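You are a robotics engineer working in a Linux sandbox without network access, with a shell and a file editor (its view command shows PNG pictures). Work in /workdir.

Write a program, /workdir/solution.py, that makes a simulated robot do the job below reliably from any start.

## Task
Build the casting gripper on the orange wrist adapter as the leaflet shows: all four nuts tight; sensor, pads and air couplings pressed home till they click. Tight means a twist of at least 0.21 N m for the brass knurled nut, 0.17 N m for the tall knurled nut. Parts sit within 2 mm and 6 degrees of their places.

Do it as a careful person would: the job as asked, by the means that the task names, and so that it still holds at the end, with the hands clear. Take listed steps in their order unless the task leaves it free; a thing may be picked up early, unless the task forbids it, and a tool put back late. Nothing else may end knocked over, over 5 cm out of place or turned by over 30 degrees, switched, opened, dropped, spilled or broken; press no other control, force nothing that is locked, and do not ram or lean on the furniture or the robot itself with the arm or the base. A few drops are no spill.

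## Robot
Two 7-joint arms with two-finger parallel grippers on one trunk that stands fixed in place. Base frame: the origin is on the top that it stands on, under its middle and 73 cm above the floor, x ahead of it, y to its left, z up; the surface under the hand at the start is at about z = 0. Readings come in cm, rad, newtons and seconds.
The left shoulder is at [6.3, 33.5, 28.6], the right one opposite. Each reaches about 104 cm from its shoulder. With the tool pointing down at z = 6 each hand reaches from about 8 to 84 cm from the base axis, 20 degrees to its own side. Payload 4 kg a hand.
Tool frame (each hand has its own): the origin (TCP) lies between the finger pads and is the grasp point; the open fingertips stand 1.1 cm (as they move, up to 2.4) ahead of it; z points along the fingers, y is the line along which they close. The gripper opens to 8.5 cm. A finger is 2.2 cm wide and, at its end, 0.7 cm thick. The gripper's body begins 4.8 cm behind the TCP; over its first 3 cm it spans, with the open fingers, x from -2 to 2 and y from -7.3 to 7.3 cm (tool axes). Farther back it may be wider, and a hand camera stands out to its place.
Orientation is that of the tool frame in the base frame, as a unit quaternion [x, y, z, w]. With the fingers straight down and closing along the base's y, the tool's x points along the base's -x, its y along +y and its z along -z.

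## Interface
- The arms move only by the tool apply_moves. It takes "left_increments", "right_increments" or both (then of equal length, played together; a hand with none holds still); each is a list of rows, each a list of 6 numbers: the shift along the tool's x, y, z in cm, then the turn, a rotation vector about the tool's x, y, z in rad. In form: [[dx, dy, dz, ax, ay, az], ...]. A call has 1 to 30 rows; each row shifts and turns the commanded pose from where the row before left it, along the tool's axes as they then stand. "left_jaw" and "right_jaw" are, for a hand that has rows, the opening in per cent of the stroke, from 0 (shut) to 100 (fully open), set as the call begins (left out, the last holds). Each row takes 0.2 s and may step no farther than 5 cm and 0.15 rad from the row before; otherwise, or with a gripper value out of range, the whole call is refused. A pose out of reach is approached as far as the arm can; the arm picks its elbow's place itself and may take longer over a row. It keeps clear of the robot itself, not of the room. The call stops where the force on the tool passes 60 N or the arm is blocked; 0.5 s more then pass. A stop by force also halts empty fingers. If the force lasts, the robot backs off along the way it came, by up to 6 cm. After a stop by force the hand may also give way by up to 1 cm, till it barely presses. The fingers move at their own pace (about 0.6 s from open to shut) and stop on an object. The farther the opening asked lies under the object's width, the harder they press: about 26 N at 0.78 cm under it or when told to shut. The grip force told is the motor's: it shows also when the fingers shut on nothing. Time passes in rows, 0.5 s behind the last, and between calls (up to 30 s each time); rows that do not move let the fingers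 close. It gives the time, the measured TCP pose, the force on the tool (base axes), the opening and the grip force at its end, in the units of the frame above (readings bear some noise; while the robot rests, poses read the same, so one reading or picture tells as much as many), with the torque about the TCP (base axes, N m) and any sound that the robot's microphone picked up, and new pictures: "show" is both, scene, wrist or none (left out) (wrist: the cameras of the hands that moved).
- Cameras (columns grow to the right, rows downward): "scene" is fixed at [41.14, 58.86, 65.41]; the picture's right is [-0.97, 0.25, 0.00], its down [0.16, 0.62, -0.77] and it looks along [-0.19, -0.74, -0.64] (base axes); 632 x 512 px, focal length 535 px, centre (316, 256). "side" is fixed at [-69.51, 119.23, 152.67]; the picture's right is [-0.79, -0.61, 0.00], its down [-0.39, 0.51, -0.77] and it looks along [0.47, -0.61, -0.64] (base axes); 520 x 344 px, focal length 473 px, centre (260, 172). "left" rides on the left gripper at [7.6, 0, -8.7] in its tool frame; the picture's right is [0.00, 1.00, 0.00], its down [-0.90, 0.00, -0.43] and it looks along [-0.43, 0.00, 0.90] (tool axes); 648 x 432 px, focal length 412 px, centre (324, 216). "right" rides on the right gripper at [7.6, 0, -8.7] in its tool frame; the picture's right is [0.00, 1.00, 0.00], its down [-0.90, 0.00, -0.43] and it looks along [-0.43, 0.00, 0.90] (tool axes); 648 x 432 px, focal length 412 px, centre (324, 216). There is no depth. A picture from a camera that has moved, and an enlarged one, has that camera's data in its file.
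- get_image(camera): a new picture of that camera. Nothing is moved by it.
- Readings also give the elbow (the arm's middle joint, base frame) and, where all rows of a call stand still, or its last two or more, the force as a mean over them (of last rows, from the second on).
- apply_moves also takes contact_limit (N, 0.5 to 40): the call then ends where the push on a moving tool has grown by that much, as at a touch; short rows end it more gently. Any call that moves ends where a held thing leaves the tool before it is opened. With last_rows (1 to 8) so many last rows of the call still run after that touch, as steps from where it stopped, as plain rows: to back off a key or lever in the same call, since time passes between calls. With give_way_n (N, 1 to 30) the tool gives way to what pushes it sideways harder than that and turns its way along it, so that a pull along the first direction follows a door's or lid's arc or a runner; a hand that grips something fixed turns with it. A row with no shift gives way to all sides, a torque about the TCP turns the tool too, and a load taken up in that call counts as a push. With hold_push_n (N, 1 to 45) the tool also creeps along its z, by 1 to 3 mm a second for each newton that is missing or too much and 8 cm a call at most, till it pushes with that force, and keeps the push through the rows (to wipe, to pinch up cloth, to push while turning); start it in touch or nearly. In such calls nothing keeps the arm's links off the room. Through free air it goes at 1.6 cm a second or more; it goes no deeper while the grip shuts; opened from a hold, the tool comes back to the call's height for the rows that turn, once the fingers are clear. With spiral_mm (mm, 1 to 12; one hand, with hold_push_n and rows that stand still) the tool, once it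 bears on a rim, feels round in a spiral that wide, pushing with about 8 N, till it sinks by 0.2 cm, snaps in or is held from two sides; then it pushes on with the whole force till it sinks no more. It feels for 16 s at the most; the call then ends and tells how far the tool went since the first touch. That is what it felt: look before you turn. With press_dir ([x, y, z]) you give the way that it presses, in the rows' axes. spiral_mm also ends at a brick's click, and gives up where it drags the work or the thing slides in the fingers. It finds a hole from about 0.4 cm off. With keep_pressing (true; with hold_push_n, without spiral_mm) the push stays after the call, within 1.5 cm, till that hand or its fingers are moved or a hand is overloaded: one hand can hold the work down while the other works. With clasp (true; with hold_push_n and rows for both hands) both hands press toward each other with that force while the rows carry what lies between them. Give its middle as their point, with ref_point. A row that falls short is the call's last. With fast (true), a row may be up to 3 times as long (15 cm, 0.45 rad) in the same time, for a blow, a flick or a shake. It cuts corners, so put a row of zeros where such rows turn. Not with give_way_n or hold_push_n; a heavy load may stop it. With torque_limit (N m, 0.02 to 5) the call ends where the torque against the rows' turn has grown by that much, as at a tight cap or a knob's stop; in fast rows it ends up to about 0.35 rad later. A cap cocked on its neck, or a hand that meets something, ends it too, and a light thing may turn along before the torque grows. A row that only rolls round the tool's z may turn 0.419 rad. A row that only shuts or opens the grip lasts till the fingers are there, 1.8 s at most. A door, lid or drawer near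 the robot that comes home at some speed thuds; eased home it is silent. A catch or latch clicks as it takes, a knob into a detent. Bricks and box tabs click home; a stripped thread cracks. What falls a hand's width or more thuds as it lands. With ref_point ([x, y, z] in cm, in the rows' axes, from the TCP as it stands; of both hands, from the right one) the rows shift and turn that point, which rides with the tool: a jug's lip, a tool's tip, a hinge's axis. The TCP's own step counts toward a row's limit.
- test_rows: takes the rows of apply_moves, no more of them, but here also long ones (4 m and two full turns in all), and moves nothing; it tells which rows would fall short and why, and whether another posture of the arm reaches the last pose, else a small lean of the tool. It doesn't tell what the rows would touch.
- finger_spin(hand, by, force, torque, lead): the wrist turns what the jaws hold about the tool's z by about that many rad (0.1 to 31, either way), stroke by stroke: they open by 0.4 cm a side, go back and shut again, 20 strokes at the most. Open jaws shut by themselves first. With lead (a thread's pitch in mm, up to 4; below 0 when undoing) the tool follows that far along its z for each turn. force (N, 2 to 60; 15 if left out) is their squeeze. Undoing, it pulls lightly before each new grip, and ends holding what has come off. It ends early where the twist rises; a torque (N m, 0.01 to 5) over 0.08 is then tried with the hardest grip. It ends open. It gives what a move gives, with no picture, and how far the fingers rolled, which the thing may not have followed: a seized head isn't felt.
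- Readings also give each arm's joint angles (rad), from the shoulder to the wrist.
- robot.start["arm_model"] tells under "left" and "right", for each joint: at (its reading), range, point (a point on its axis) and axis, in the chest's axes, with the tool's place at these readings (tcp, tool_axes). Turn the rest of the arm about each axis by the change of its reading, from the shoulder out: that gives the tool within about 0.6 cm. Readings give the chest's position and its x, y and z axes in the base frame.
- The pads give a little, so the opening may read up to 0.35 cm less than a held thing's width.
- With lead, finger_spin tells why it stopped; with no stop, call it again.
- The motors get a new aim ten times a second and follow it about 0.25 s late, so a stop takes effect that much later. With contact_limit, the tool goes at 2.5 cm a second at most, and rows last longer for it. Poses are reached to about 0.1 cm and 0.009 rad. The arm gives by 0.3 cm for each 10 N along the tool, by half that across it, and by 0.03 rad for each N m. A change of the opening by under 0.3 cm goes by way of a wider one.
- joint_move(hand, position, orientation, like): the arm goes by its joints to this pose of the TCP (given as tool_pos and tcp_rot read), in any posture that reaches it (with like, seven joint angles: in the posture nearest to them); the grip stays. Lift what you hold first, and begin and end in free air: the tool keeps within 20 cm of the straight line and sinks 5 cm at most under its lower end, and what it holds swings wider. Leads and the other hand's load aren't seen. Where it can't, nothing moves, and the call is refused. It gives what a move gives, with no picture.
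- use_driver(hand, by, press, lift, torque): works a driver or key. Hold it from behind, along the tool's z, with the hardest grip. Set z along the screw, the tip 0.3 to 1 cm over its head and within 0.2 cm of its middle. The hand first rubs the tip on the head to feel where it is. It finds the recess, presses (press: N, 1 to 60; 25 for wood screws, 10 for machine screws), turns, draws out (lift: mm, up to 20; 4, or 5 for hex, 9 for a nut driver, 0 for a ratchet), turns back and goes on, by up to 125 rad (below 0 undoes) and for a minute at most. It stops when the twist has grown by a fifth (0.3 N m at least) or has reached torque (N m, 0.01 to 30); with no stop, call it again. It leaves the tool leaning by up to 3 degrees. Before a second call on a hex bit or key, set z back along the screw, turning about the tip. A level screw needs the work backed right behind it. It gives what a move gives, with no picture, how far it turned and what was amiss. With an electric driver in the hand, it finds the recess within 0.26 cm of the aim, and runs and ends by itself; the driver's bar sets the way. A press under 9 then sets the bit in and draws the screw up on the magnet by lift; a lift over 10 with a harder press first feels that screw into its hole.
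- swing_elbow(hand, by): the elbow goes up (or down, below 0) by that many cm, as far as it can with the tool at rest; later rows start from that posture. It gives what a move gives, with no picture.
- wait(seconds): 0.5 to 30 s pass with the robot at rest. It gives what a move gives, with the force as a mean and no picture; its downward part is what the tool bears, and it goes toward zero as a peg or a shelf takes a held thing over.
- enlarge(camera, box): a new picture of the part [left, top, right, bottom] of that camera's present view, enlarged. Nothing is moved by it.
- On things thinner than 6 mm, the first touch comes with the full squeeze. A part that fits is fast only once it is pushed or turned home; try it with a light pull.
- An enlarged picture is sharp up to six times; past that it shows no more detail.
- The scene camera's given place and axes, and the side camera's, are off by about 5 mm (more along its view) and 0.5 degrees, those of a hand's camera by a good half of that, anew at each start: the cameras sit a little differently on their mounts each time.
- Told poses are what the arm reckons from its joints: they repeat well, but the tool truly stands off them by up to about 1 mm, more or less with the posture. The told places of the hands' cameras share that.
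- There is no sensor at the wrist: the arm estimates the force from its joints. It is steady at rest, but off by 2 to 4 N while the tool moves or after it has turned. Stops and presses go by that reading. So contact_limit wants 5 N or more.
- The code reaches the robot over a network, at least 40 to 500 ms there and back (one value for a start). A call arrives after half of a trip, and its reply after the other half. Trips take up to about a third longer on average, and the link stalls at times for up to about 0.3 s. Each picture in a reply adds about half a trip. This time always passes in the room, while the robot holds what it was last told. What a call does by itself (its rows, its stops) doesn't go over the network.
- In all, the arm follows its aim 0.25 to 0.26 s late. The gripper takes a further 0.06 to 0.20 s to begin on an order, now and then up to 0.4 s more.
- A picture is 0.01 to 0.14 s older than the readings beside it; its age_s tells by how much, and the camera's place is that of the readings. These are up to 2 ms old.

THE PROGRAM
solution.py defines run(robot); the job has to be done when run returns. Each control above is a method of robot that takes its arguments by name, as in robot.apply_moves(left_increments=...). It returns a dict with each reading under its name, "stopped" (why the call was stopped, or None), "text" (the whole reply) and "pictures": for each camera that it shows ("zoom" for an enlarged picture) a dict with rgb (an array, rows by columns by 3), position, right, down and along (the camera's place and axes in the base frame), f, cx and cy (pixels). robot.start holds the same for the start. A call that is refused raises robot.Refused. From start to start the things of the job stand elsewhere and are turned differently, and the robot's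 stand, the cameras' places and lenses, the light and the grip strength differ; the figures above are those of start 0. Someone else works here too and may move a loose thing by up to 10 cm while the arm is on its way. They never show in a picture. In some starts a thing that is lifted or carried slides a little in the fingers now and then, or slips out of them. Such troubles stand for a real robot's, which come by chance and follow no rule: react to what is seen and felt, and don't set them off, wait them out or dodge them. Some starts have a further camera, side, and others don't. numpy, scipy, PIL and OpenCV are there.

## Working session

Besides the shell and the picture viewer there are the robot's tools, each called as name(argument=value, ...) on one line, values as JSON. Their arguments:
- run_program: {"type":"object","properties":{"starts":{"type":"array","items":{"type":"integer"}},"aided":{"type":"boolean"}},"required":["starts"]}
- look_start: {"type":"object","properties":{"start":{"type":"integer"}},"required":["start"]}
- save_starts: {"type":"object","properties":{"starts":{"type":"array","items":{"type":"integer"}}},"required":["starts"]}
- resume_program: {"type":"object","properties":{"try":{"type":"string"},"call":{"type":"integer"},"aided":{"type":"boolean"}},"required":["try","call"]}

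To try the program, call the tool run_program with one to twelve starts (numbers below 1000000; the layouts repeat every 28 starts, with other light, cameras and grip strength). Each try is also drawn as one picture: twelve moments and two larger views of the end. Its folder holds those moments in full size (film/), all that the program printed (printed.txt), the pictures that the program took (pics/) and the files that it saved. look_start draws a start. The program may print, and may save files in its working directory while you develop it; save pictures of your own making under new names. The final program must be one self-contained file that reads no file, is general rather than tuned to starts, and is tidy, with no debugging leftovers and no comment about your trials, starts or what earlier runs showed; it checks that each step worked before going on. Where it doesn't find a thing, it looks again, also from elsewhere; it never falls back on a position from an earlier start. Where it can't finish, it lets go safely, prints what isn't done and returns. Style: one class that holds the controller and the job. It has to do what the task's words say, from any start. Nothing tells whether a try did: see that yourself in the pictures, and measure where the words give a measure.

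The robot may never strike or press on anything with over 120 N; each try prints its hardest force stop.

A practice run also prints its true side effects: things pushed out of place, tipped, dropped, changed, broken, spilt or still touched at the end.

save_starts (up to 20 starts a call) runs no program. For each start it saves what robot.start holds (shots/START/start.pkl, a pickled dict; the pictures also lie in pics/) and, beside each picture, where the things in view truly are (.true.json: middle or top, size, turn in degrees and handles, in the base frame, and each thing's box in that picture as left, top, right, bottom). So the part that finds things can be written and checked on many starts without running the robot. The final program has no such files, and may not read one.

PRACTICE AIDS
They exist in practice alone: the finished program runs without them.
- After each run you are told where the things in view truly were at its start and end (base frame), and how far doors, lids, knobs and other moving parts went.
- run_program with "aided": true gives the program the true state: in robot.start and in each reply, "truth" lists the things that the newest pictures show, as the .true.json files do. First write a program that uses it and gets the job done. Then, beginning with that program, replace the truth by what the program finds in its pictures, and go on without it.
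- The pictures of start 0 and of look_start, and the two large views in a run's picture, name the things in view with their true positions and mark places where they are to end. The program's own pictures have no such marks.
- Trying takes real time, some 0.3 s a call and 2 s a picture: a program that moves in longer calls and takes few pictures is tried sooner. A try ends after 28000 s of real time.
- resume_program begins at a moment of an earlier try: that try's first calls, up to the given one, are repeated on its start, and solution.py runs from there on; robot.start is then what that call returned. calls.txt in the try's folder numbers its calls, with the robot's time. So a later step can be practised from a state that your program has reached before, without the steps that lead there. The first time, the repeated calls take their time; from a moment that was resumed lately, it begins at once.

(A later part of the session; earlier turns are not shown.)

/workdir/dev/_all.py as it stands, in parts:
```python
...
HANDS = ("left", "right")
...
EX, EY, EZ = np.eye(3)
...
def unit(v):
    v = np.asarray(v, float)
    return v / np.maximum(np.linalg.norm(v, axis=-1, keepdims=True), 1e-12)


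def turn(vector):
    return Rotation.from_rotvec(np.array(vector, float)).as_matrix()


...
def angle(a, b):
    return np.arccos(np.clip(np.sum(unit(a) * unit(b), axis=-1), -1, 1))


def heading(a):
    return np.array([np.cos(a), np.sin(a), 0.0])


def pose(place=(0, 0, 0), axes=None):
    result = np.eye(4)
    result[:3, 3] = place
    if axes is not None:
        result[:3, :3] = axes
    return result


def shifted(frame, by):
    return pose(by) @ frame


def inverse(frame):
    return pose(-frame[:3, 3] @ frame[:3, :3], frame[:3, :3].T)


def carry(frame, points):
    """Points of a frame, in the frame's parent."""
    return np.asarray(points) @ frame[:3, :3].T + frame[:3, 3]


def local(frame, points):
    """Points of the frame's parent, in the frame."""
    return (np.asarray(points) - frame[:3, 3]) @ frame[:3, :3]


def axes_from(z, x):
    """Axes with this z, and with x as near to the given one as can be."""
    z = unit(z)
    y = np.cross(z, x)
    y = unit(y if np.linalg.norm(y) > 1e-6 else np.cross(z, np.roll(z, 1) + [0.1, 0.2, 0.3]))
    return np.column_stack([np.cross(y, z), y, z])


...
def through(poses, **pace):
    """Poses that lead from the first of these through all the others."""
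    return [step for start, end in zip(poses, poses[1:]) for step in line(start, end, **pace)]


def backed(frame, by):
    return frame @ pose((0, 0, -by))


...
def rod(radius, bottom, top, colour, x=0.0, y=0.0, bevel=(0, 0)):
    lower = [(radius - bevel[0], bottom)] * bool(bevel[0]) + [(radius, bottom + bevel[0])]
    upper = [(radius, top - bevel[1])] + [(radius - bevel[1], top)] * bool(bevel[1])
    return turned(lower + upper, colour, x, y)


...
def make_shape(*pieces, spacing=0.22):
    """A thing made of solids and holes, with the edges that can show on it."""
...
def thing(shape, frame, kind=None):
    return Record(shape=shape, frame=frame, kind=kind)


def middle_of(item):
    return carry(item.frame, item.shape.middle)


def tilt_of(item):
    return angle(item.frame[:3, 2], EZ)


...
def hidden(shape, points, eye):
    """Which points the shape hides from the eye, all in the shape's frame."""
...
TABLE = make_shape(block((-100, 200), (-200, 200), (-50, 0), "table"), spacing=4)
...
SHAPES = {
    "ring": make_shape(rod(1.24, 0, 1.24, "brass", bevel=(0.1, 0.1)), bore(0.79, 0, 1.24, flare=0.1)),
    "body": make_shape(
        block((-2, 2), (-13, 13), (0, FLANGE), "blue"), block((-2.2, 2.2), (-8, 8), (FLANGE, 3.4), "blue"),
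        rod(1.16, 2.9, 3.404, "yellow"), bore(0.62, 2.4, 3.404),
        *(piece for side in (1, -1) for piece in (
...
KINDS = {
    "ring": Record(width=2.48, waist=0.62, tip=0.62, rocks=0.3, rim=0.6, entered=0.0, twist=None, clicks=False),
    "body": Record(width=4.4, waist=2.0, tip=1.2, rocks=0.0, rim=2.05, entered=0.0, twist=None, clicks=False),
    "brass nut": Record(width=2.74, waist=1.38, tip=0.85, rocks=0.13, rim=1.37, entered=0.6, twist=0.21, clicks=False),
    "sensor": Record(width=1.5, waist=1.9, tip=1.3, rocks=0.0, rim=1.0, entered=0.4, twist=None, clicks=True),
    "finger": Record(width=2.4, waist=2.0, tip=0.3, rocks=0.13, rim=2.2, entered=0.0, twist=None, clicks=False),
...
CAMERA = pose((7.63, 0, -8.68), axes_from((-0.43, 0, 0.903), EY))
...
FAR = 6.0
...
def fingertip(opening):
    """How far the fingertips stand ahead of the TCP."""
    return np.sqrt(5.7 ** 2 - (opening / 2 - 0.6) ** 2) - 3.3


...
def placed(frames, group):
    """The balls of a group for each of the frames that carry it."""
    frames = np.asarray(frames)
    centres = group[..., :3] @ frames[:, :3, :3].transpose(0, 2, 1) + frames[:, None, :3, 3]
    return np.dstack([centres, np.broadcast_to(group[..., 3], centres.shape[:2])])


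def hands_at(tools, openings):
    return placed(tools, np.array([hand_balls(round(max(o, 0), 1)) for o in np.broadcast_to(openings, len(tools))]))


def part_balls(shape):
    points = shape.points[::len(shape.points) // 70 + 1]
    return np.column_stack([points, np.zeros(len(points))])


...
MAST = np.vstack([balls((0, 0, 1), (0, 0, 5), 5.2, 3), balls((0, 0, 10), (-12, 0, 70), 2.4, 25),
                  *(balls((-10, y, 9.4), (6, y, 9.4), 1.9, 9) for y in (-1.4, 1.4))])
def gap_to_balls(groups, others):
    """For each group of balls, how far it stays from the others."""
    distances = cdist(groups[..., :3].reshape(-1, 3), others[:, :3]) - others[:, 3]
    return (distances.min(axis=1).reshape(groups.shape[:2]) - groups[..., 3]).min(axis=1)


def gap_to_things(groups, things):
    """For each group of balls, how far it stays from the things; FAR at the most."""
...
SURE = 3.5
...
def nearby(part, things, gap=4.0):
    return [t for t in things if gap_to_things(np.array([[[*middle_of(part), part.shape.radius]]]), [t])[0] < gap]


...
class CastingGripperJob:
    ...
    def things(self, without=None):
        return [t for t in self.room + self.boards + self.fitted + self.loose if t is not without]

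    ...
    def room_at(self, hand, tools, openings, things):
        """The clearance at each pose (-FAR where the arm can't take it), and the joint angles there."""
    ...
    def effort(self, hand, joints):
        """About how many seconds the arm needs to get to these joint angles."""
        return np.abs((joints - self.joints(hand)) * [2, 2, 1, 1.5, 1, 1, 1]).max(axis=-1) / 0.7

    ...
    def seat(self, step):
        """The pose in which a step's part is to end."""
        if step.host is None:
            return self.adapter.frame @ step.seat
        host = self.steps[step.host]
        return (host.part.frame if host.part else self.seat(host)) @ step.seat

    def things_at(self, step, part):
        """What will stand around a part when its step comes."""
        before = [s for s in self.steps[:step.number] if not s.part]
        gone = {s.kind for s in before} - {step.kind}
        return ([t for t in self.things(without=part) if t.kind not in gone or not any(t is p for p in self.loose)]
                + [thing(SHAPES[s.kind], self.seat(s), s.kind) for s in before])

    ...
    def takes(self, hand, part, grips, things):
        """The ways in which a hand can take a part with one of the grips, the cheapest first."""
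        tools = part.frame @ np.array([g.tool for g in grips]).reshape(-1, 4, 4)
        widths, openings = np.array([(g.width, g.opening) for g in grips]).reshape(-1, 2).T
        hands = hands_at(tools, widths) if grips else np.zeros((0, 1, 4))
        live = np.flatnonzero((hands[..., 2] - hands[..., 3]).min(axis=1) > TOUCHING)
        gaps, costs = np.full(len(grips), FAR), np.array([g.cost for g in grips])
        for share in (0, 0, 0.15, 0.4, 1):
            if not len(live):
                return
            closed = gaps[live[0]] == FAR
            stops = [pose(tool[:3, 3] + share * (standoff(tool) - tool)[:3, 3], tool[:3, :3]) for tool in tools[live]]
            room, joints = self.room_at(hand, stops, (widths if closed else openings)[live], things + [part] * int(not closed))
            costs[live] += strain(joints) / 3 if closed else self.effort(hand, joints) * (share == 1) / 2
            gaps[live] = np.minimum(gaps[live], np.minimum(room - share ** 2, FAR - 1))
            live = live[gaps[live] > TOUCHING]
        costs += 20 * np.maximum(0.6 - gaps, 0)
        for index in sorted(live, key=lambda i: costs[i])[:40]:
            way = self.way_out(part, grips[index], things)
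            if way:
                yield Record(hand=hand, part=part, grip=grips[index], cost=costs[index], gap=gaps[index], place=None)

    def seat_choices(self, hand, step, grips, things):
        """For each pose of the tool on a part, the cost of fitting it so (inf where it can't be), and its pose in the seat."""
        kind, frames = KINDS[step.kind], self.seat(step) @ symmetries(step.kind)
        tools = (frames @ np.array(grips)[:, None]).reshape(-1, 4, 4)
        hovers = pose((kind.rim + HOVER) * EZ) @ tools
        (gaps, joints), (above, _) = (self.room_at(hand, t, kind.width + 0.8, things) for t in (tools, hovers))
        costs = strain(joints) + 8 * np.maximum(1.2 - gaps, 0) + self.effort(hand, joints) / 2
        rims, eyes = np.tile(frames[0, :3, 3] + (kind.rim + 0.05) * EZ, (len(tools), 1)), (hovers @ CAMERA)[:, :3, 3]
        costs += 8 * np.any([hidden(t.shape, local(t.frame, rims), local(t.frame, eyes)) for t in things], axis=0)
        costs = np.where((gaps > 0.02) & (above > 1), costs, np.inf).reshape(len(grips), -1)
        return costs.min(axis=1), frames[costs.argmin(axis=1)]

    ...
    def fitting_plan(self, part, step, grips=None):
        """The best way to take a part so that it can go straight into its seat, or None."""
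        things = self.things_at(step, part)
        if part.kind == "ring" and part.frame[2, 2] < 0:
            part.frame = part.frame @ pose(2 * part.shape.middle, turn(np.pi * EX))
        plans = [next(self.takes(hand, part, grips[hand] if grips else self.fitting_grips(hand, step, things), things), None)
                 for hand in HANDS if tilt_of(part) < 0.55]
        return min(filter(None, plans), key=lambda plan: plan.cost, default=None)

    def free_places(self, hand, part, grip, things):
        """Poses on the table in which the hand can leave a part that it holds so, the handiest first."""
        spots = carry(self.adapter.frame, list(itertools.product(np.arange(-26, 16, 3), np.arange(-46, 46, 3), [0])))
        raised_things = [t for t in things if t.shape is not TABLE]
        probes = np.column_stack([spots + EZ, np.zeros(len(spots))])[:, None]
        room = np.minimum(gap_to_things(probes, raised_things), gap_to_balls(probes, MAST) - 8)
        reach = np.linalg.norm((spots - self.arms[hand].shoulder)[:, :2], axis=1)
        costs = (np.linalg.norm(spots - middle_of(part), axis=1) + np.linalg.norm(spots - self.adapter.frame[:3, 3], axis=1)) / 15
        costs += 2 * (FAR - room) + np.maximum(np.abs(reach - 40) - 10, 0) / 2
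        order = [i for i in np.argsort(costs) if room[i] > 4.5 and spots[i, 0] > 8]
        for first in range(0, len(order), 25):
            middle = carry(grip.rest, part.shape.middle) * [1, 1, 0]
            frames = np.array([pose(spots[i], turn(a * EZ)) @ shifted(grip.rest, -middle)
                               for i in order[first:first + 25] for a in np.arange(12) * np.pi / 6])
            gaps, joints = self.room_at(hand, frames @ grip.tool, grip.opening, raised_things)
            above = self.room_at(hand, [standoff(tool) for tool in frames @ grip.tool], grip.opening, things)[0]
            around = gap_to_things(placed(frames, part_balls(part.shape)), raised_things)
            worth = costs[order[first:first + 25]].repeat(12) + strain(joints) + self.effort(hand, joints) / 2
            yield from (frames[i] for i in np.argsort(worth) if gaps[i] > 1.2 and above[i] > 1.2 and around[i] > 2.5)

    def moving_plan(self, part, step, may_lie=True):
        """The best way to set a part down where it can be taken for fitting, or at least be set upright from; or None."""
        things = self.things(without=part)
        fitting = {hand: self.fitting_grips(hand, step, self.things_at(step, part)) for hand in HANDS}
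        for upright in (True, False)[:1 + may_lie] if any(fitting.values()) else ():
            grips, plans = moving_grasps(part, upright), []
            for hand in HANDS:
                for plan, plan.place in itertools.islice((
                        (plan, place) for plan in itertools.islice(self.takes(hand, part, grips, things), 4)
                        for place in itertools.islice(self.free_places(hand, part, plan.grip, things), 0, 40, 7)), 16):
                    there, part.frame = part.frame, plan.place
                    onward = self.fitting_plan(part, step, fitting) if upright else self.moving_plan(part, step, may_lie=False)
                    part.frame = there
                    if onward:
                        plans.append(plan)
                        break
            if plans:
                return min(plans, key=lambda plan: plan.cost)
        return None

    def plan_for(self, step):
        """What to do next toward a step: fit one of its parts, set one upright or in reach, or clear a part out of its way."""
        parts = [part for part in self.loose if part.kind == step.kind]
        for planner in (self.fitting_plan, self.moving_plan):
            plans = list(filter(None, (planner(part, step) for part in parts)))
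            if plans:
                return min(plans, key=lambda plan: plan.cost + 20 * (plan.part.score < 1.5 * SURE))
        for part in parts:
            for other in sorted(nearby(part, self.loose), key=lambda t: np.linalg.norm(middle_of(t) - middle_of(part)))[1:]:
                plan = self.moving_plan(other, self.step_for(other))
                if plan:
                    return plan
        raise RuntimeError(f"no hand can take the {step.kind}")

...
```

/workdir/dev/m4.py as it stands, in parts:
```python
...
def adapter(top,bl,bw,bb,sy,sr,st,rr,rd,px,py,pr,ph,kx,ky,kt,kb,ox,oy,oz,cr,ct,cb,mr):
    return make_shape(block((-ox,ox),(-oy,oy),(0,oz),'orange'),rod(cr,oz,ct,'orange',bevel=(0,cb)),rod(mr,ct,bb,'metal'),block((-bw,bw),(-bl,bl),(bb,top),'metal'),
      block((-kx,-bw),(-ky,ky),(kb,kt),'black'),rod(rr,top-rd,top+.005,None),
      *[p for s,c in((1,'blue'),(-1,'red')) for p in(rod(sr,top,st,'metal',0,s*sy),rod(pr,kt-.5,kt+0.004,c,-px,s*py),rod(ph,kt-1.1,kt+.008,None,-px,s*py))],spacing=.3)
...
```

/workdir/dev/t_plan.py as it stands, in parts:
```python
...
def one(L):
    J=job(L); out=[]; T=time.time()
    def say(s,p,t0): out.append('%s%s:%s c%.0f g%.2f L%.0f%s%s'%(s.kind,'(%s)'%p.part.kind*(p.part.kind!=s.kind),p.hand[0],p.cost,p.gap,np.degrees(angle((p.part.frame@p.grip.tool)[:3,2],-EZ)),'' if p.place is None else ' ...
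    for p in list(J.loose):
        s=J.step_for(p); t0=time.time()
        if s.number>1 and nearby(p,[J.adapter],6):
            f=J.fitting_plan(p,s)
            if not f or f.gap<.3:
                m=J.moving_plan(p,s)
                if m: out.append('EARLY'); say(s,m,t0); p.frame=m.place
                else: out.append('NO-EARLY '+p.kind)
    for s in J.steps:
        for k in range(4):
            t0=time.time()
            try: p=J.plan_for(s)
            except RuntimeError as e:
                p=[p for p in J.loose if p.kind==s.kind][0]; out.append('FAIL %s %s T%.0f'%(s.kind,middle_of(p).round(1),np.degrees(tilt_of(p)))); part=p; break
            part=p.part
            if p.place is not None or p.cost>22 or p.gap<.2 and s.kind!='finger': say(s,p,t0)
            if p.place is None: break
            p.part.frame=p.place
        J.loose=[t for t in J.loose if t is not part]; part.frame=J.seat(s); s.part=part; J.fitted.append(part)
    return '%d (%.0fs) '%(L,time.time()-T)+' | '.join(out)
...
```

View /tmp/s.png

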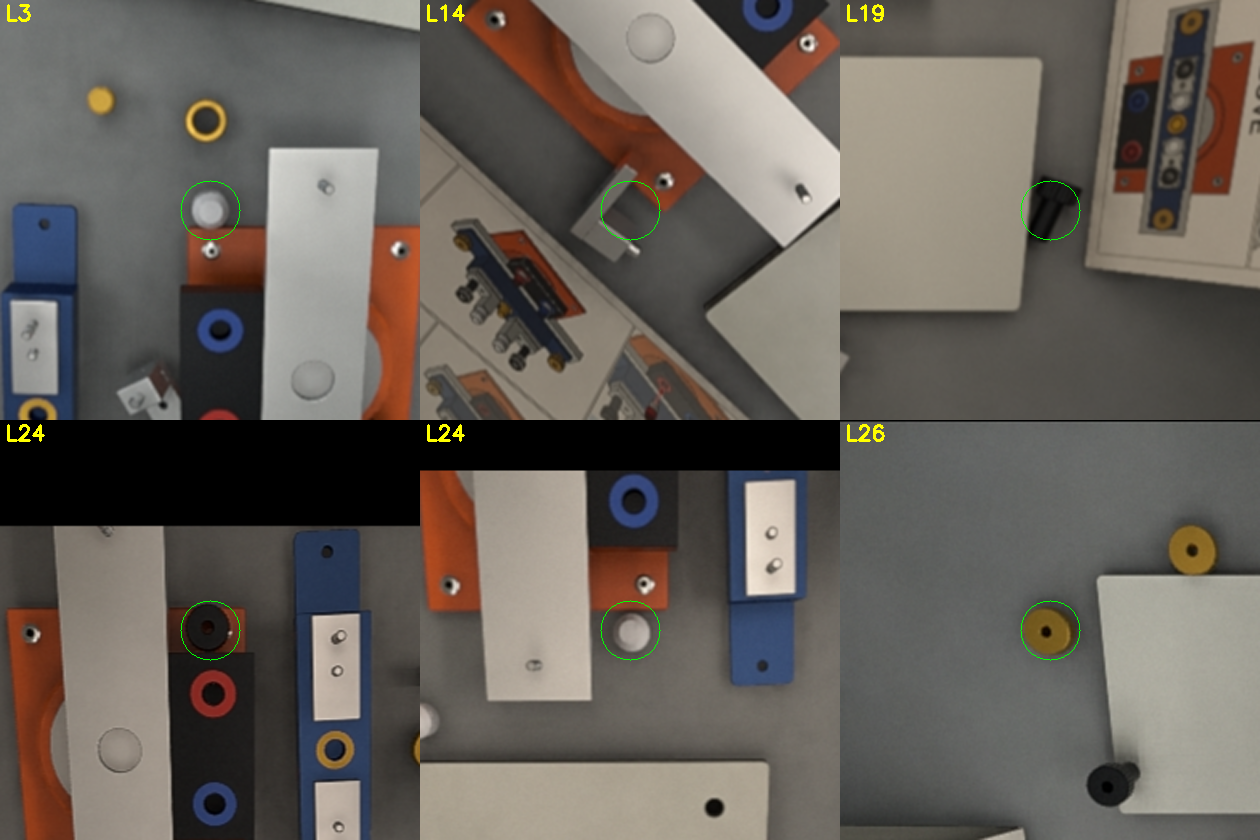

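```bash
cd /workdir/dev; cat > p5c_grasp.py <<'E'


# ---------------------------------------------------------------- grasps

STANDOFF = 7.5
HOVER = 4.5
TOUCHING = 0.1


def symmetries(kind):
    """The turns about its upright axis that leave a part as it is."""
    count = {"finger": 1, "body": 2}.get(kind, 24)
    return np.array([pose(axes=turn(2 * np.pi * k / count * EZ)) for k in range(count)])


def tool_poses(point, closing, down, width, pitches, depths, offsets):
    """Poses of the tool on a part, pitched away from down; the fingertips reach past the point by the depths."""
    down = unit(down - closing * (down @ closing))
    tools = np.tile(np.eye(4), (len(pitches), 1, 1))
    tools[:, :3, :3] = np.column_stack([np.cross(closing, down), closing, down]) @ turn(np.outer(pitches, EY))
    tools[:, :3, 3] = point + tools[:, :3, 0] * np.reshape(offsets, (-1, 1)) + tools[:, :3, 2] * np.reshape(depths - fingertip(width), (-1, 1))
    return tools


def make_grip(tool, width, play, cost, **more):
    return Record(tool=tool, width=width, opening=width + 2 * play, cost=cost + 10 * (0.7 - play), **more)


@functools.lru_cache(maxsize=None)
def fitting_grips(kind):
    """The grips, from above, with which a part can be fitted; those that differ only by its symmetry share a plain pose."""
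    width, tip = KINDS[kind].width, KINDS[kind].tip
    if kind == "body":
        options = [((0, y, tip + 0.8), EX, pitch, 0.8, 2 * abs(y) + 30 * abs(pitch))
                   for y in (0, -2.5, 2.5, -5, 5) for pitch in (0, -0.25, 0.25, -0.5, 0.5)]
    elif kind == "finger":
        options = [((x, 0, z), side * EY, 0, 0, cost) for side in (1, -1) for x, z, cost in ((2.2, tip, 0), (1.6, 1.2, 8))]
    else:
        options = [((0, 0, tip + 1.1 * abs(pitch)), EY, pitch, 0, 100 * abs(pitch)) for pitch in (0, -0.12, 0.12)]
    plains = [(tool_poses(point, closing, -EZ, width, [pitch], depth, 0)[0], cost) for point, closing, pitch, depth, cost in options]
    return [make_grip(spin @ plain, width, play, cost, plain=plain)
            for plain, cost in plains for spin in symmetries(kind) for play in (0.7, 0.4)]


def holds(part):
    """Where a part can be held: points on it, each with the line along which the fingers close, the width and a cost."""
    kind, shape = KINDS[part.kind], part.shape
    if part.kind == "body":
        return [((0, y, kind.waist), EX, kind.width, abs(y)) for y in (0, -3, 3, -6, 6)]
    if part.kind == "finger":
        return [((0.9, 0, 2.3), EY, 2.4, 0), ((1.1, 0, 1.1), EY, 2.4, 0), ((4.2, 0, 0.45), EY, 2.4, 4),
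                ((0.9, 0, 2.5), EX, 1.8, 0), ((3.8, 0, 0.4), EZ, 0.8, 4), ((2.9, 0, 0.4), EX, 5.8, 8)]
    level = axes_from(EZ, part.frame[2, :3])[:, 1]
    bands = [(kind.waist, kind.width, 0), (kind.waist + 0.3 + 0.2 * (part.kind == "pad"), kind.width, 3)]
    bands += [(1.4, 1.48, 4)] * (part.kind == "tall nut")
    return ([(z * EZ, spin[:3, :3] @ level, width, cost) for z, width, cost in bands for spin in symmetries(part.kind)[:12]]
            + [(shape.middle, EZ, shape.high[2], 4)])


def rests(part, closing, upright):
    """The sides of a part that may point up when it is set down, each with its slant from a true rest."""
    if upright:
        ups, rocks = [EZ, -EZ][:1 + (part.kind == "ring")], KINDS[part.kind].rocks
        return [(turn(slant * closing) @ up, abs(slant)) for up in ups for slant in {0, -rocks, rocks} if abs(up @ closing) < 0.1]
    across = np.cross(closing, EZ) if abs(closing[2]) < 0.1 else part.frame[2, :3] * [1, 1, 0]
    ups = {"finger": [EX, EY, -EY], "body": []}.get(part.kind, [unit(across), -unit(across)])
    return [(up, 0) for up in ups if abs(up @ closing) < 0.1]


def lowest(groups):
    return (groups[..., 2] - groups[..., 3]).min(axis=-1)


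def moving_grips(part, upright, count, random):
    """Grips with which a part can be taken and set down on the table, upright or lying; rest is its pose there."""
    down, found = -part.frame[2, :3], []
    options = [(point, side * closing, width, cost, up, slant) for point, closing, width, cost in holds(part) for side in (1, -1)
               if abs(down @ closing) < 0.45 for up, slant in rests(part, closing, upright) if angle(up, -down) < 2.0]
    for point, closing, width, cost, up, slant in options:
        pitches, depths, offsets, plays = random.uniform([-1.15, 0.25, -0.8, 0.3], [1.15, 1, 0.8, 0.9], (count // len(options) + 1, 4)).T
        tools, plays = tool_poses(point, closing, down, width, pitches, depths, offsets), np.minimum(plays, 0.7).round(1)
        leans = np.array([angle(tools[:, :3, 2], way) for way in (down, -up)])
        rest = pose(-np.min(part.shape.points @ up) * EZ, axes_from(up, closing).T)
        keep = np.flatnonzero(leans.max(axis=0) < 1.15)
        if not len(keep):
            continue
        gaps = np.minimum(*(lowest(hands_at(frame @ tools[keep], width)) for frame in (rest, part.frame)))
        keep, gaps = keep[gaps > TOUCHING], gaps[gaps > TOUCHING]
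        if len(keep):
            fits = gap_to_things(hands_at(tools[keep], width), [thing(part.shape, pose())]) > -0.07
            costs = cost + 8 * abs(down @ closing) + 18 * slant + 6 * (leans ** 2).sum(axis=0) + 8 * (1 - depths) + 4 * np.abs(offsets)
            found += [make_grip(tools[i], width, plays[i], costs[i] + 12 * max(0.45 - gap, 0), rest=rest)
                      for i, gap in zip(keep[fits], gaps[fits])]
    return found


def standoff(tool):
    """The pose from which the hand goes in to grip."""
    return backed(tool, STANDOFF / max(-tool[2, 2], 0.6))


def strain(joints):
    """What a posture costs for fine work: a stretched arm is soft, and joints near their ends leave no room to correct."""
    elbow, roll = joints[..., 3], np.abs(joints[..., 6])
    return 25 * np.maximum(1.0 - elbow, 0) + 40 * np.maximum(elbow - 2.4, 0) + 10 * np.maximum(roll - 2.6, 0)


def way_out(part, grip, things):
    """The tool's poses that take a gripped part out from among the things, or None."""
    tool, best = part.frame @ grip.tool, (-0.4, None)
    sideways = [0.35 * EZ + length * heading(a) for length in (2, 4.5, 7) for a in np.arange(8) * np.pi / 4]
    for first in [EZ, -4 * tool[:3, 2], *sideways]:
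        way = [shifted(tool, first), shifted(tool, first + (STANDOFF - first[2]) * EZ)]
        tools = np.array([tool] + through([tool] + way, step=0.5))
        gaps = gap_to_things(placed(tools @ inverse(grip.tool), part_balls(part.shape)), things)
        wanted = np.minimum(gaps[0] - 0.05 + 0.25 * np.linalg.norm(tools[:, :3, 3] - tool[:3, 3], axis=1), 0.25)
        slack = min(np.min(gaps - wanted), 4 * gap_to_things(hands_at(tools, grip.width), things).min())
        if slack >= 0:
            return way
        best = max(best, (slack, way), key=lambda pair: pair[0])
    return best[1]
E
cat > p8_plan.py <<'E'

    # ------------------------------------------------------------ planning how to take a part

    def seat(self, step):
        """The pose in which a step's part is to end."""
        if step.host is None:
            return self.adapter.frame @ step.seat
        host = self.steps[step.host]
        return (host.part.frame if host.part else self.seat(host)) @ step.seat

    def step_for(self, part):
        """The last step that uses a part of this kind."""
        return [step for step in self.steps if step.kind == part.kind][-1]

    def things_at(self, step, part):
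        """What will stand around a part when its step comes."""
        before = [s for s in self.steps[:step.number] if not s.part]
        gone = {s.kind for s in before} - {step.kind}
        return (self.room + self.boards + self.fitted + [t for t in self.loose if t is not part and t.kind not in gone]
                + [thing(SHAPES[s.kind], self.seat(s), s.kind) for s in before])

    def takes(self, hand, part, grips, things):
        """The ways in which a hand can take a part with one of the grips, the cheapest first."""
        if not grips:
            return
        tools = part.frame @ np.array([grip.tool for grip in grips])
        widths, openings, costs = np.array([(grip.width, grip.opening, grip.cost) for grip in grips]).T
        gaps, joints = self.room_at(hand, tools, widths, things)
        costs += strain(joints) / 3 + self.effort(hand, joints) / 2
        for share in (0, 0.15, 0.4, 1):
            live = np.flatnonzero(gaps > TOUCHING)
            if len(live):
                stops = [tool + share * (standoff(tool) - tool) for tool in tools[live]]
                gaps[live] = np.minimum(gaps[live], self.room_at(hand, stops, openings[live], things + [part])[0] - share ** 2)
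        costs += 20 * np.maximum(0.6 - gaps, 0)
        for index in sorted(np.flatnonzero(gaps > TOUCHING), key=lambda i: costs[i])[:30]:
            if way_out(part, grips[index], things):
                yield Record(hand=hand, part=part, grip=grips[index], cost=costs[index], gap=gaps[index], place=None)

    def seat_choices(self, hand, step, tools_on_part, things):
        """For each pose of the tool on a part, the cost of fitting it so (inf where it can't be), and its pose in the seat."""
        kind, frames = KINDS[step.kind], self.seat(step) @ symmetries(step.kind)
        tools = (frames @ np.array(tools_on_part)[:, None]).reshape(-1, 4, 4)
        hovers = pose((kind.rim + HOVER) * EZ) @ tools
        (gaps, joints), (above, _) = (self.room_at(hand, t, kind.width + 0.8, things) for t in (tools, hovers))
        costs = strain(joints) + 8 * np.maximum(1.2 - gaps, 0) + self.effort(hand, joints) / 2
        rims, eyes = np.tile(frames[0, :3, 3] + (kind.rim + 0.05) * EZ, (len(tools), 1)), (hovers @ CAMERA)[:, :3, 3]
        costs += 8 * np.any([hidden(t.shape, local(t.frame, rims), local(t.frame, eyes)) for t in things], axis=0)
        costs = np.where((gaps > 0.02) & (above > 1), costs, np.inf).reshape(len(tools_on_part), -1)
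        return costs.min(axis=1), frames[costs.argmin(axis=1)]

    def seating_grips(self, step, part):
        """For each hand, the grips with which it can bring a part into its seat, with the cost of that added."""
        grips, found = fitting_grips(step.kind), {}
        plains = {id(grip.plain): grip.plain for grip in grips}
        for hand in HANDS:
            costs = dict(zip(plains, self.seat_choices(hand, step, list(plains.values()), self.things_at(step, part))[0]))
            found[hand] = [Record(**{**vars(grip), "cost": grip.cost + costs[id(grip.plain)]})
                           for grip in grips if costs[id(grip.plain)] < np.inf]
        return found

    def fitting_plan(self, part, step, grips=None):
        """The best way to take a part so that it can go straight into its seat, or None."""
        if part.kind == "ring" and part.frame[2, 2] < 0:
            part.frame = part.frame @ pose(2 * part.shape.middle, turn(np.pi * EX))
        if tilt_of(part) > 0.55:
            return None
        grips = grips or self.seating_grips(step, part)
        plans = [next(self.takes(hand, part, grips[hand], self.things_at(step, part)), None) for hand in HANDS]
        return min(filter(None, plans), key=lambda plan: plan.cost, default=None)

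    def free_places(self, hand, part, grip, things):
        """Poses on the table in which the hand can leave a part that it holds so, the handiest first."""
        spots = carry(self.adapter.frame, list(itertools.product(np.arange(-26, 16, 3), np.arange(-46, 46, 3), [0])))
        standing = [t for t in things if t.shape is not TABLE]
        probes = np.column_stack([spots + EZ, np.zeros(len(spots))])[:, None]
        room = np.minimum(gap_to_things(probes, standing), gap_to_balls(probes, MAST) - 8)
        reach = np.linalg.norm((spots - self.arms[hand].shoulder)[:, :2], axis=1)
        costs = (np.linalg.norm(spots - middle_of(part), axis=1) + np.linalg.norm(spots - self.adapter.frame[:3, 3], axis=1)) / 15
        costs += 2 * (FAR - room) + np.maximum(np.abs(reach - 42) - 12, 0) / 2
        order = [i for i in np.argsort(costs) if room[i] > 4 and spots[i, 0] > 8]
        rest = shifted(grip.rest, -carry(grip.rest, part.shape.middle) * [1, 1, 0])
        for some in (order[k:k + 25] for k in range(0, len(order), 25)):
            frames = np.array([pose(spots[i], turn(a * EZ)) @ rest for i in some for a in np.arange(12) * np.pi / 6])
            gaps, joints = self.room_at(hand, frames @ grip.tool, grip.opening, standing)
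            above = self.room_at(hand, [standoff(tool) for tool in frames @ grip.tool], grip.opening, things)[0]
            around = gap_to_things(placed(frames, part_balls(part.shape)), standing)
            worth = costs[some].repeat(12) + strain(joints) + self.effort(hand, joints) / 2
            yield from (frames[i] for i in np.argsort(worth) if gaps[i] > 1.2 and above[i] > 1.2 and around[i] > 2.5)

    def moving_plan(self, part, things, counts=(2500, 12000), may_lie=True):
        """The best way to set a part down where it can be taken for fitting, or at least be set upright from; or None."""
        step = self.step_for(part)
        seating = self.seating_grips(step, part)

        def leads_on(place, upright):
            there, part.frame = part.frame, place
            onward = self.fitting_plan(part, step, seating) if upright else self.moving_plan(part, things, (1500,), False)
            part.frame = there
            return onward and onward.gap > TOUCHING + 0.05

        for count, upright in itertools.product(counts * any(seating.values()), (True, False)[:1 + may_lie]):
            grips = moving_grips(part, upright, count, self.random)
            plans = [plan for hand in HANDS for plan in itertools.islice(self.takes(hand, part, grips, things), 3)]
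            for plan in sorted(plans, key=lambda plan: plan.cost):
                places = itertools.islice(self.free_places(plan.hand, part, plan.grip, things), 0, 60 if may_lie else 1, 7)
                plan.place = next((place for place in places if not may_lie or leads_on(place, upright)), None)
                if plan.place is not None:
                    return plan
        return None

    def unblocking_plan(self, part):
        """A way to take one of a part's loose neighbours away from it, or None."""
        keep_off = thing(make_shape(rod(14, -1, 0.1, "others"), spacing=4), pose(middle_of(part) * [1, 1, 0]))
        neighbours = [other for other in nearby(part, self.loose, 5.9) if other is not part]
        for other in sorted(neighbours, key=lambda t: gap_to_things(np.array([[[*middle_of(part), 0]]]), [t])[0]):
            plan = self.moving_plan(other, self.things(without=other) + [keep_off], (2500,))
            if plan:
                return plan
        return None

    def plan_for(self, step):
        """What to do next toward a step: fit one of its parts, set one upright or in reach, or clear the way to one."""
        parts = [part for part in self.loose if part.kind == step.kind]
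        for planner in (lambda part: self.fitting_plan(part, step), lambda part: self.moving_plan(part, self.things(without=part)),
                        self.unblocking_plan):
            plans = list(filter(None, map(planner, parts)))
            if plans:
                return min(plans, key=lambda plan: plan.cost + 20 * (plan.part.score < 1.5 * SURE))
        raise RuntimeError(f"no hand can take the {step.kind}")

    def early_plan(self, part):
        """A way to move a part now, if the growing gripper would hem it in; else None."""
        step = self.step_for(part)
        if step.number < 2 or not nearby(part, [self.adapter], 5.9):
            return None
        later = self.fitting_plan(part, step)
        if later and later.gap > 0.25:
            return None
        plan = self.moving_plan(part, self.things(without=part))
        return plan if plan or later or self.moving_plan(part, self.things_at(step, part)) else self.unblocking_plan(part)
E
python3 - <<'E'
s=open('t_plan.py').read()
a=s.index('    for p in list(J.loose):'); b=s.index('    for s in J.steps:')
s=s[:a]+'''    for p in list(J.loose):
        for k in range(4):
            t0=time.time(); m=J.early_plan(p)
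            if not m: break
            out.append('E'); say(J.step_for(p),m,t0); m.part.frame=m.place
'''+s[b:]
open('t_plan.py','w').write(s)
E
time timeout 570 python3 t_plan.py 2>&1 | tail -30
```

```text
0 (7s) E | finger:r c23 g0.21 L12 T0->T7 L4 | body:l c25 g0.32 L14 | brass nut:r c14 g0.47 L38 T89->T90 L37 | brass nut:r c19 g0.50 L25 T90->T7 L57 | sensor:l c5 g0.66 L28 T0->T0 L28
1 (6s) E | tall nut:r c22 g0.42 L21 T79->T0 L63 | body:l c10 g0.65 L16 T0->T0 L16 | finger:r c5 g0.67 L5 T24->T0 L30 | pad:r c23 g0.62 L38 T91->T15 L39
2 (4s) E | pad:l c11 g0.61 L18 T0->T0 L18 | body:r c34 g0.22 L29 | sensor:l c4 g0.54 L6 T0->T0 L6 | sensor:r c26 g0.69 L7 | pad:r c26 g0.43 L7
3 (9s) E | tall nut:r c13 g0.44 L15 T0->T0 L15 | E | finger:l c7 g0.67 L5 T10->T7 L14 | E | pad:l c23 g0.21 L27 T0->T0 L27 | finger:r c5 g0.58 L17 T0->T7 L10 | tall nut:r c6 g0.69 L24 T0->T0 L24
4 (11s) E | finger:r c10 g0.56 L0 T90->T90 L1 | body:l c41 g0.17 L29 | finger:l c20 g0.52 L27 T90->T7 L56 | pad:r c12 g0.56 L14 T0->T0 L14 | blue coupling:r c4 g0.67 L19 T0->T0 L19
5 (6s) E | pad:r c12 g0.46 L16 T0->T0 L16 | ring:l c18 g0.39 L14 T0->T0 L14 | sensor:r c24 g0.69 L7 | tall nut:r c17 g0.50 L42 T85->T0 L43 | pad:r c25 g0.34 L7
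6 (7s) E | finger:r c7 g0.67 L20 T0->T7 L13 | ring:l c15 g0.52 L22 T0->T0 L22 | ring:r c26 g0.65 L7 | sensor:l c2 g0.60 L5 T0->T0 L5 | sensor:r c26 g0.69 L7 | pad:l c24 g0.47 L23 T89->T15 L52 | pad:r c27 g0.34 L13 | blue coupling:l c27 g0.69 L7 | red coupling:l c3 g0.67 L3 T0->T0 L3 | red coupling:r c24 g0.69 L7
7 (6s) E | pad:r c13 g0.47 L10 T0->T0 L10 | ring:r c33 g0.11 L7 | brass nut:l c9 g0.55 L15 T0->T0 L15 | sensor:r c25 g0.54 L7 | finger:r c10 g0.67 L3 T90->T90 L12 | finger:r c21 g0.39 L19 T90->T7 L64
8 (8s) E | finger:l c6 g0.67 L18 T18->T0 L2 | E | finger:r c2 g0.67 L19 T0->T0 L19 | brass nut:r c11 g0.54 L23 T0->T7 L16 | brass nut:r c21 g0.59 L44 T95->T7 L44 | blue coupling:r c27 g0.21 L27 T89->T0 L62
9 (8s) E | finger:r c6 g0.66 L8 T8->T0 L4 | ring:l c16 g0.39 L19 T0->T0 L19 | body:r c10 g0.64 L26 T0->T0 L26 | brass nut:r c11 g0.63 L33 T0->T0 L33 | pad:l c14 g0.57 L35 T0->T0 L35 | blue coupling:l c26 g0.69 L7
10 (8s) E | finger:l c7 g0.66 L18 T14->T0 L10 | ring:r c20 g0.40 L27 T0->T0 L27 | tall nut:l c4 g0.67 L19 T0->T0 L19 | red coupling:l c6 g0.69 L33 T0->T0 L33
11 (4s) sensor:l c5 g0.68 L28 T0->T0 L28 | pad:r c24 g0.43 L7 | pad:r c24 g0.43 L7
12 (7s) E | finger:r c12 g0.40 L2 T0->T7 L9 | E | blue coupling:l c7 g0.69 L25 T0->T0 L25 | body:l c10 g0.66 L25 T0->T0 L25 | pad:l c31 g0.43 L7
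13 (6s) E | tall nut:l c3 g0.68 L9 T0->T0 L9 | ring:r c37 g0.30 L17 T89->T17 L63 | brass nut:r c24 g0.26 L7 | brass nut:r c6 g0.60 L18 T0->T0 L18 | tall nut:r c7 g0.69 L29 T0->T0 L29
14 (11s) E | finger:l c10 g0.62 L7 T90->T90 L3 | brass nut:r c9 g0.60 L24 T90->T90 L23 | brass nut:r c22 g0.37 L24 T90->T7 L59 | finger:r c18 g0.55 L29 T90->T0 L61 | tall nut:r c6 g0.69 L31 T0->T0 L31 | tall nut:l c10 g0.70 L27 T0->T0 L27 | pad:r c24 g0.59 L51 T91->T15 L24 | blue coupling:l c8 g0.58 L34 T0->T0 L34
15 (9s) E | blue coupling:r c3 g0.64 L18 T0->T0 L18 | E | pad:l c26 g0.24 L32 T180->T90 L58 | E | finger:r c2 g0.67 L11 T4->T0 L9 | body:r c12 g0.67 L24 T0->T0 L24 | sensor:r c23 g0.69 L7 | tall nut:r c14 g0.64 L27 T79->T0 L52 | pad:l c22 g0.68 L33 T86->T15 L39 | pad:r c26 g0.34 L30 T90->T15 L45 | red coupling:l c7 g0.69 L41 T0->T0 L41
16 (7s) E | sensor:r c7 g0.62 L21 T0->T0 L21 | E | pad:l c13 g0.71 L12 T0->T0 L12 | E | brass nut:r c30 g0.12 L46 T180->T90 L44 | body:r c24 g0.67 L29 | brass nut:r c17 g0.67 L48 T90->T7 L35 | finger:r c3 g0.67 L8 T0->T0 L8 | blue coupling:r c24 g0.59 L7 | red coupling:l c3 g0.69 L5 T0->T0 L5
17 (6s) E | tall nut:r c6 g0.54 L4 T0->T0 L4 | body:r c14 g0.61 L37 T0->T0 L37 | pad:l c37 g0.21 L7
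18 (5s) E | finger:r c9 g0.57 L8 T1->T0 L8 | E | finger:r c3 g0.67 L6 T3->T0 L4 | tall nut:r c20 g0.64 L35 T180->T90 L55 | tall nut:r c15 g0.69 L45 T90->T0 L45 | pad:r c23 g0.43 L7 | blue coupling:r c6 g0.69 L27 T0->T0 L27 | blue coupling:r c23 g0.69 L7
19 (8s) brass nut:r c18 g0.50 L24 T88->T7 L57 | tall nut:r c13 g0.64 L45 T80->T0 L35 | tall nut:r c26 g0.24 L8 T82->T90 L1 | tall nut:l c22 g0.47 L41 T90->T0 L49 | pad:l c9 g0.53 L12 T0->T0 L12 | pad:r c27 g0.38 L7 | blue coupling:l c5 g0.58 L13 T0->T0 L13 | red coupling:l c11 g0.59 L31 T0->T0 L31
20 (6s) E | sensor:r c4 g0.67 L19 T0->T0 L19 | finger:r c9 g0.66 L4 T90->T90 L4 | finger:r c18 g0.48 L28 T90->T0 L62 | pad:l c8 g0.49 L8 T0->T0 L8 | pad:r c26 g0.38 L7 | red coupling:l c11 g0.56 L27 T0->T0 L27
21 (6s) brass nut:r c12 g0.67 L33 T0->T7 L26 | brass nut:r c19 g0.31 L7 T54->T7 L40
22 (6s) E | red coupling:l c6 g0.58 L14 T0->T0 L14 | sensor:r c33 g0.15 L7 | finger:r c3 g0.67 L19 T0->T0 L19 | pad:l c14 g0.46 L18 T0->T0 L18 | pad:l c26 g0.41 L18 T91->T15 L58
23 (4s) E | tall nut:r c17 g0.42 L24 T80->T0 L56 | body:l c12 g0.67 L25 T0->T0 L25 | pad:r c23 g0.43 L7 | pad:l c15 g0.49 L25 T0->T0 L25
24 (35s) E | pad:r c34 g0.12 L21 T0->T15 L36 | E | tall nut(body):r c10 g0.67 L28 T0->T0 L28 12s | ring:r c21 g0.48 L40 T0->T0 L40 | brass nut:l c10 g0.66 L31 T0->T0 L31 | finger:r c6 g0.66 L27 T0->T0 L27 | FAIL tall nut [25.5 -9.9  2.7] T0 | blue coupling:r c16 g0.46 L33 T0->T0 L33
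25 (10s) E | pad:r c12 g0.44 L11 T0->T0 L11 | E | finger:r c4 g0.47 L1 T0->T0 L1 | sensor:r c5 g0.57 L23 T0->T0 L23 | finger:r c5 g0.60 L11 T73->T90 L6 | finger:r c23 g0.32 L25 T90->T0 L65 | pad:l c9 g0.69 L15 T127->T90 L22 | pad:l c27 g0.42 L19 T90->T15 L56
26 (6s) E | sensor:l c11 g0.32 L30 T0->T0 L30 | E | finger:l c4 g0.67 L9 T7->T0 L6 | ring:r c23 g0.63 L7 | brass nut:r c14 g0.10 L0
27 (5s) body:r c35 g0.37 L29 | brass nut:r c7 g0.57 L16 T0->T0 L16 | brass nut:r c18 g0.45 L6 T55->T0 L60 | pad:r c35 g0.11 L7
real	1m58.529s
user	3m33.270s
sys	0m5.522s
```

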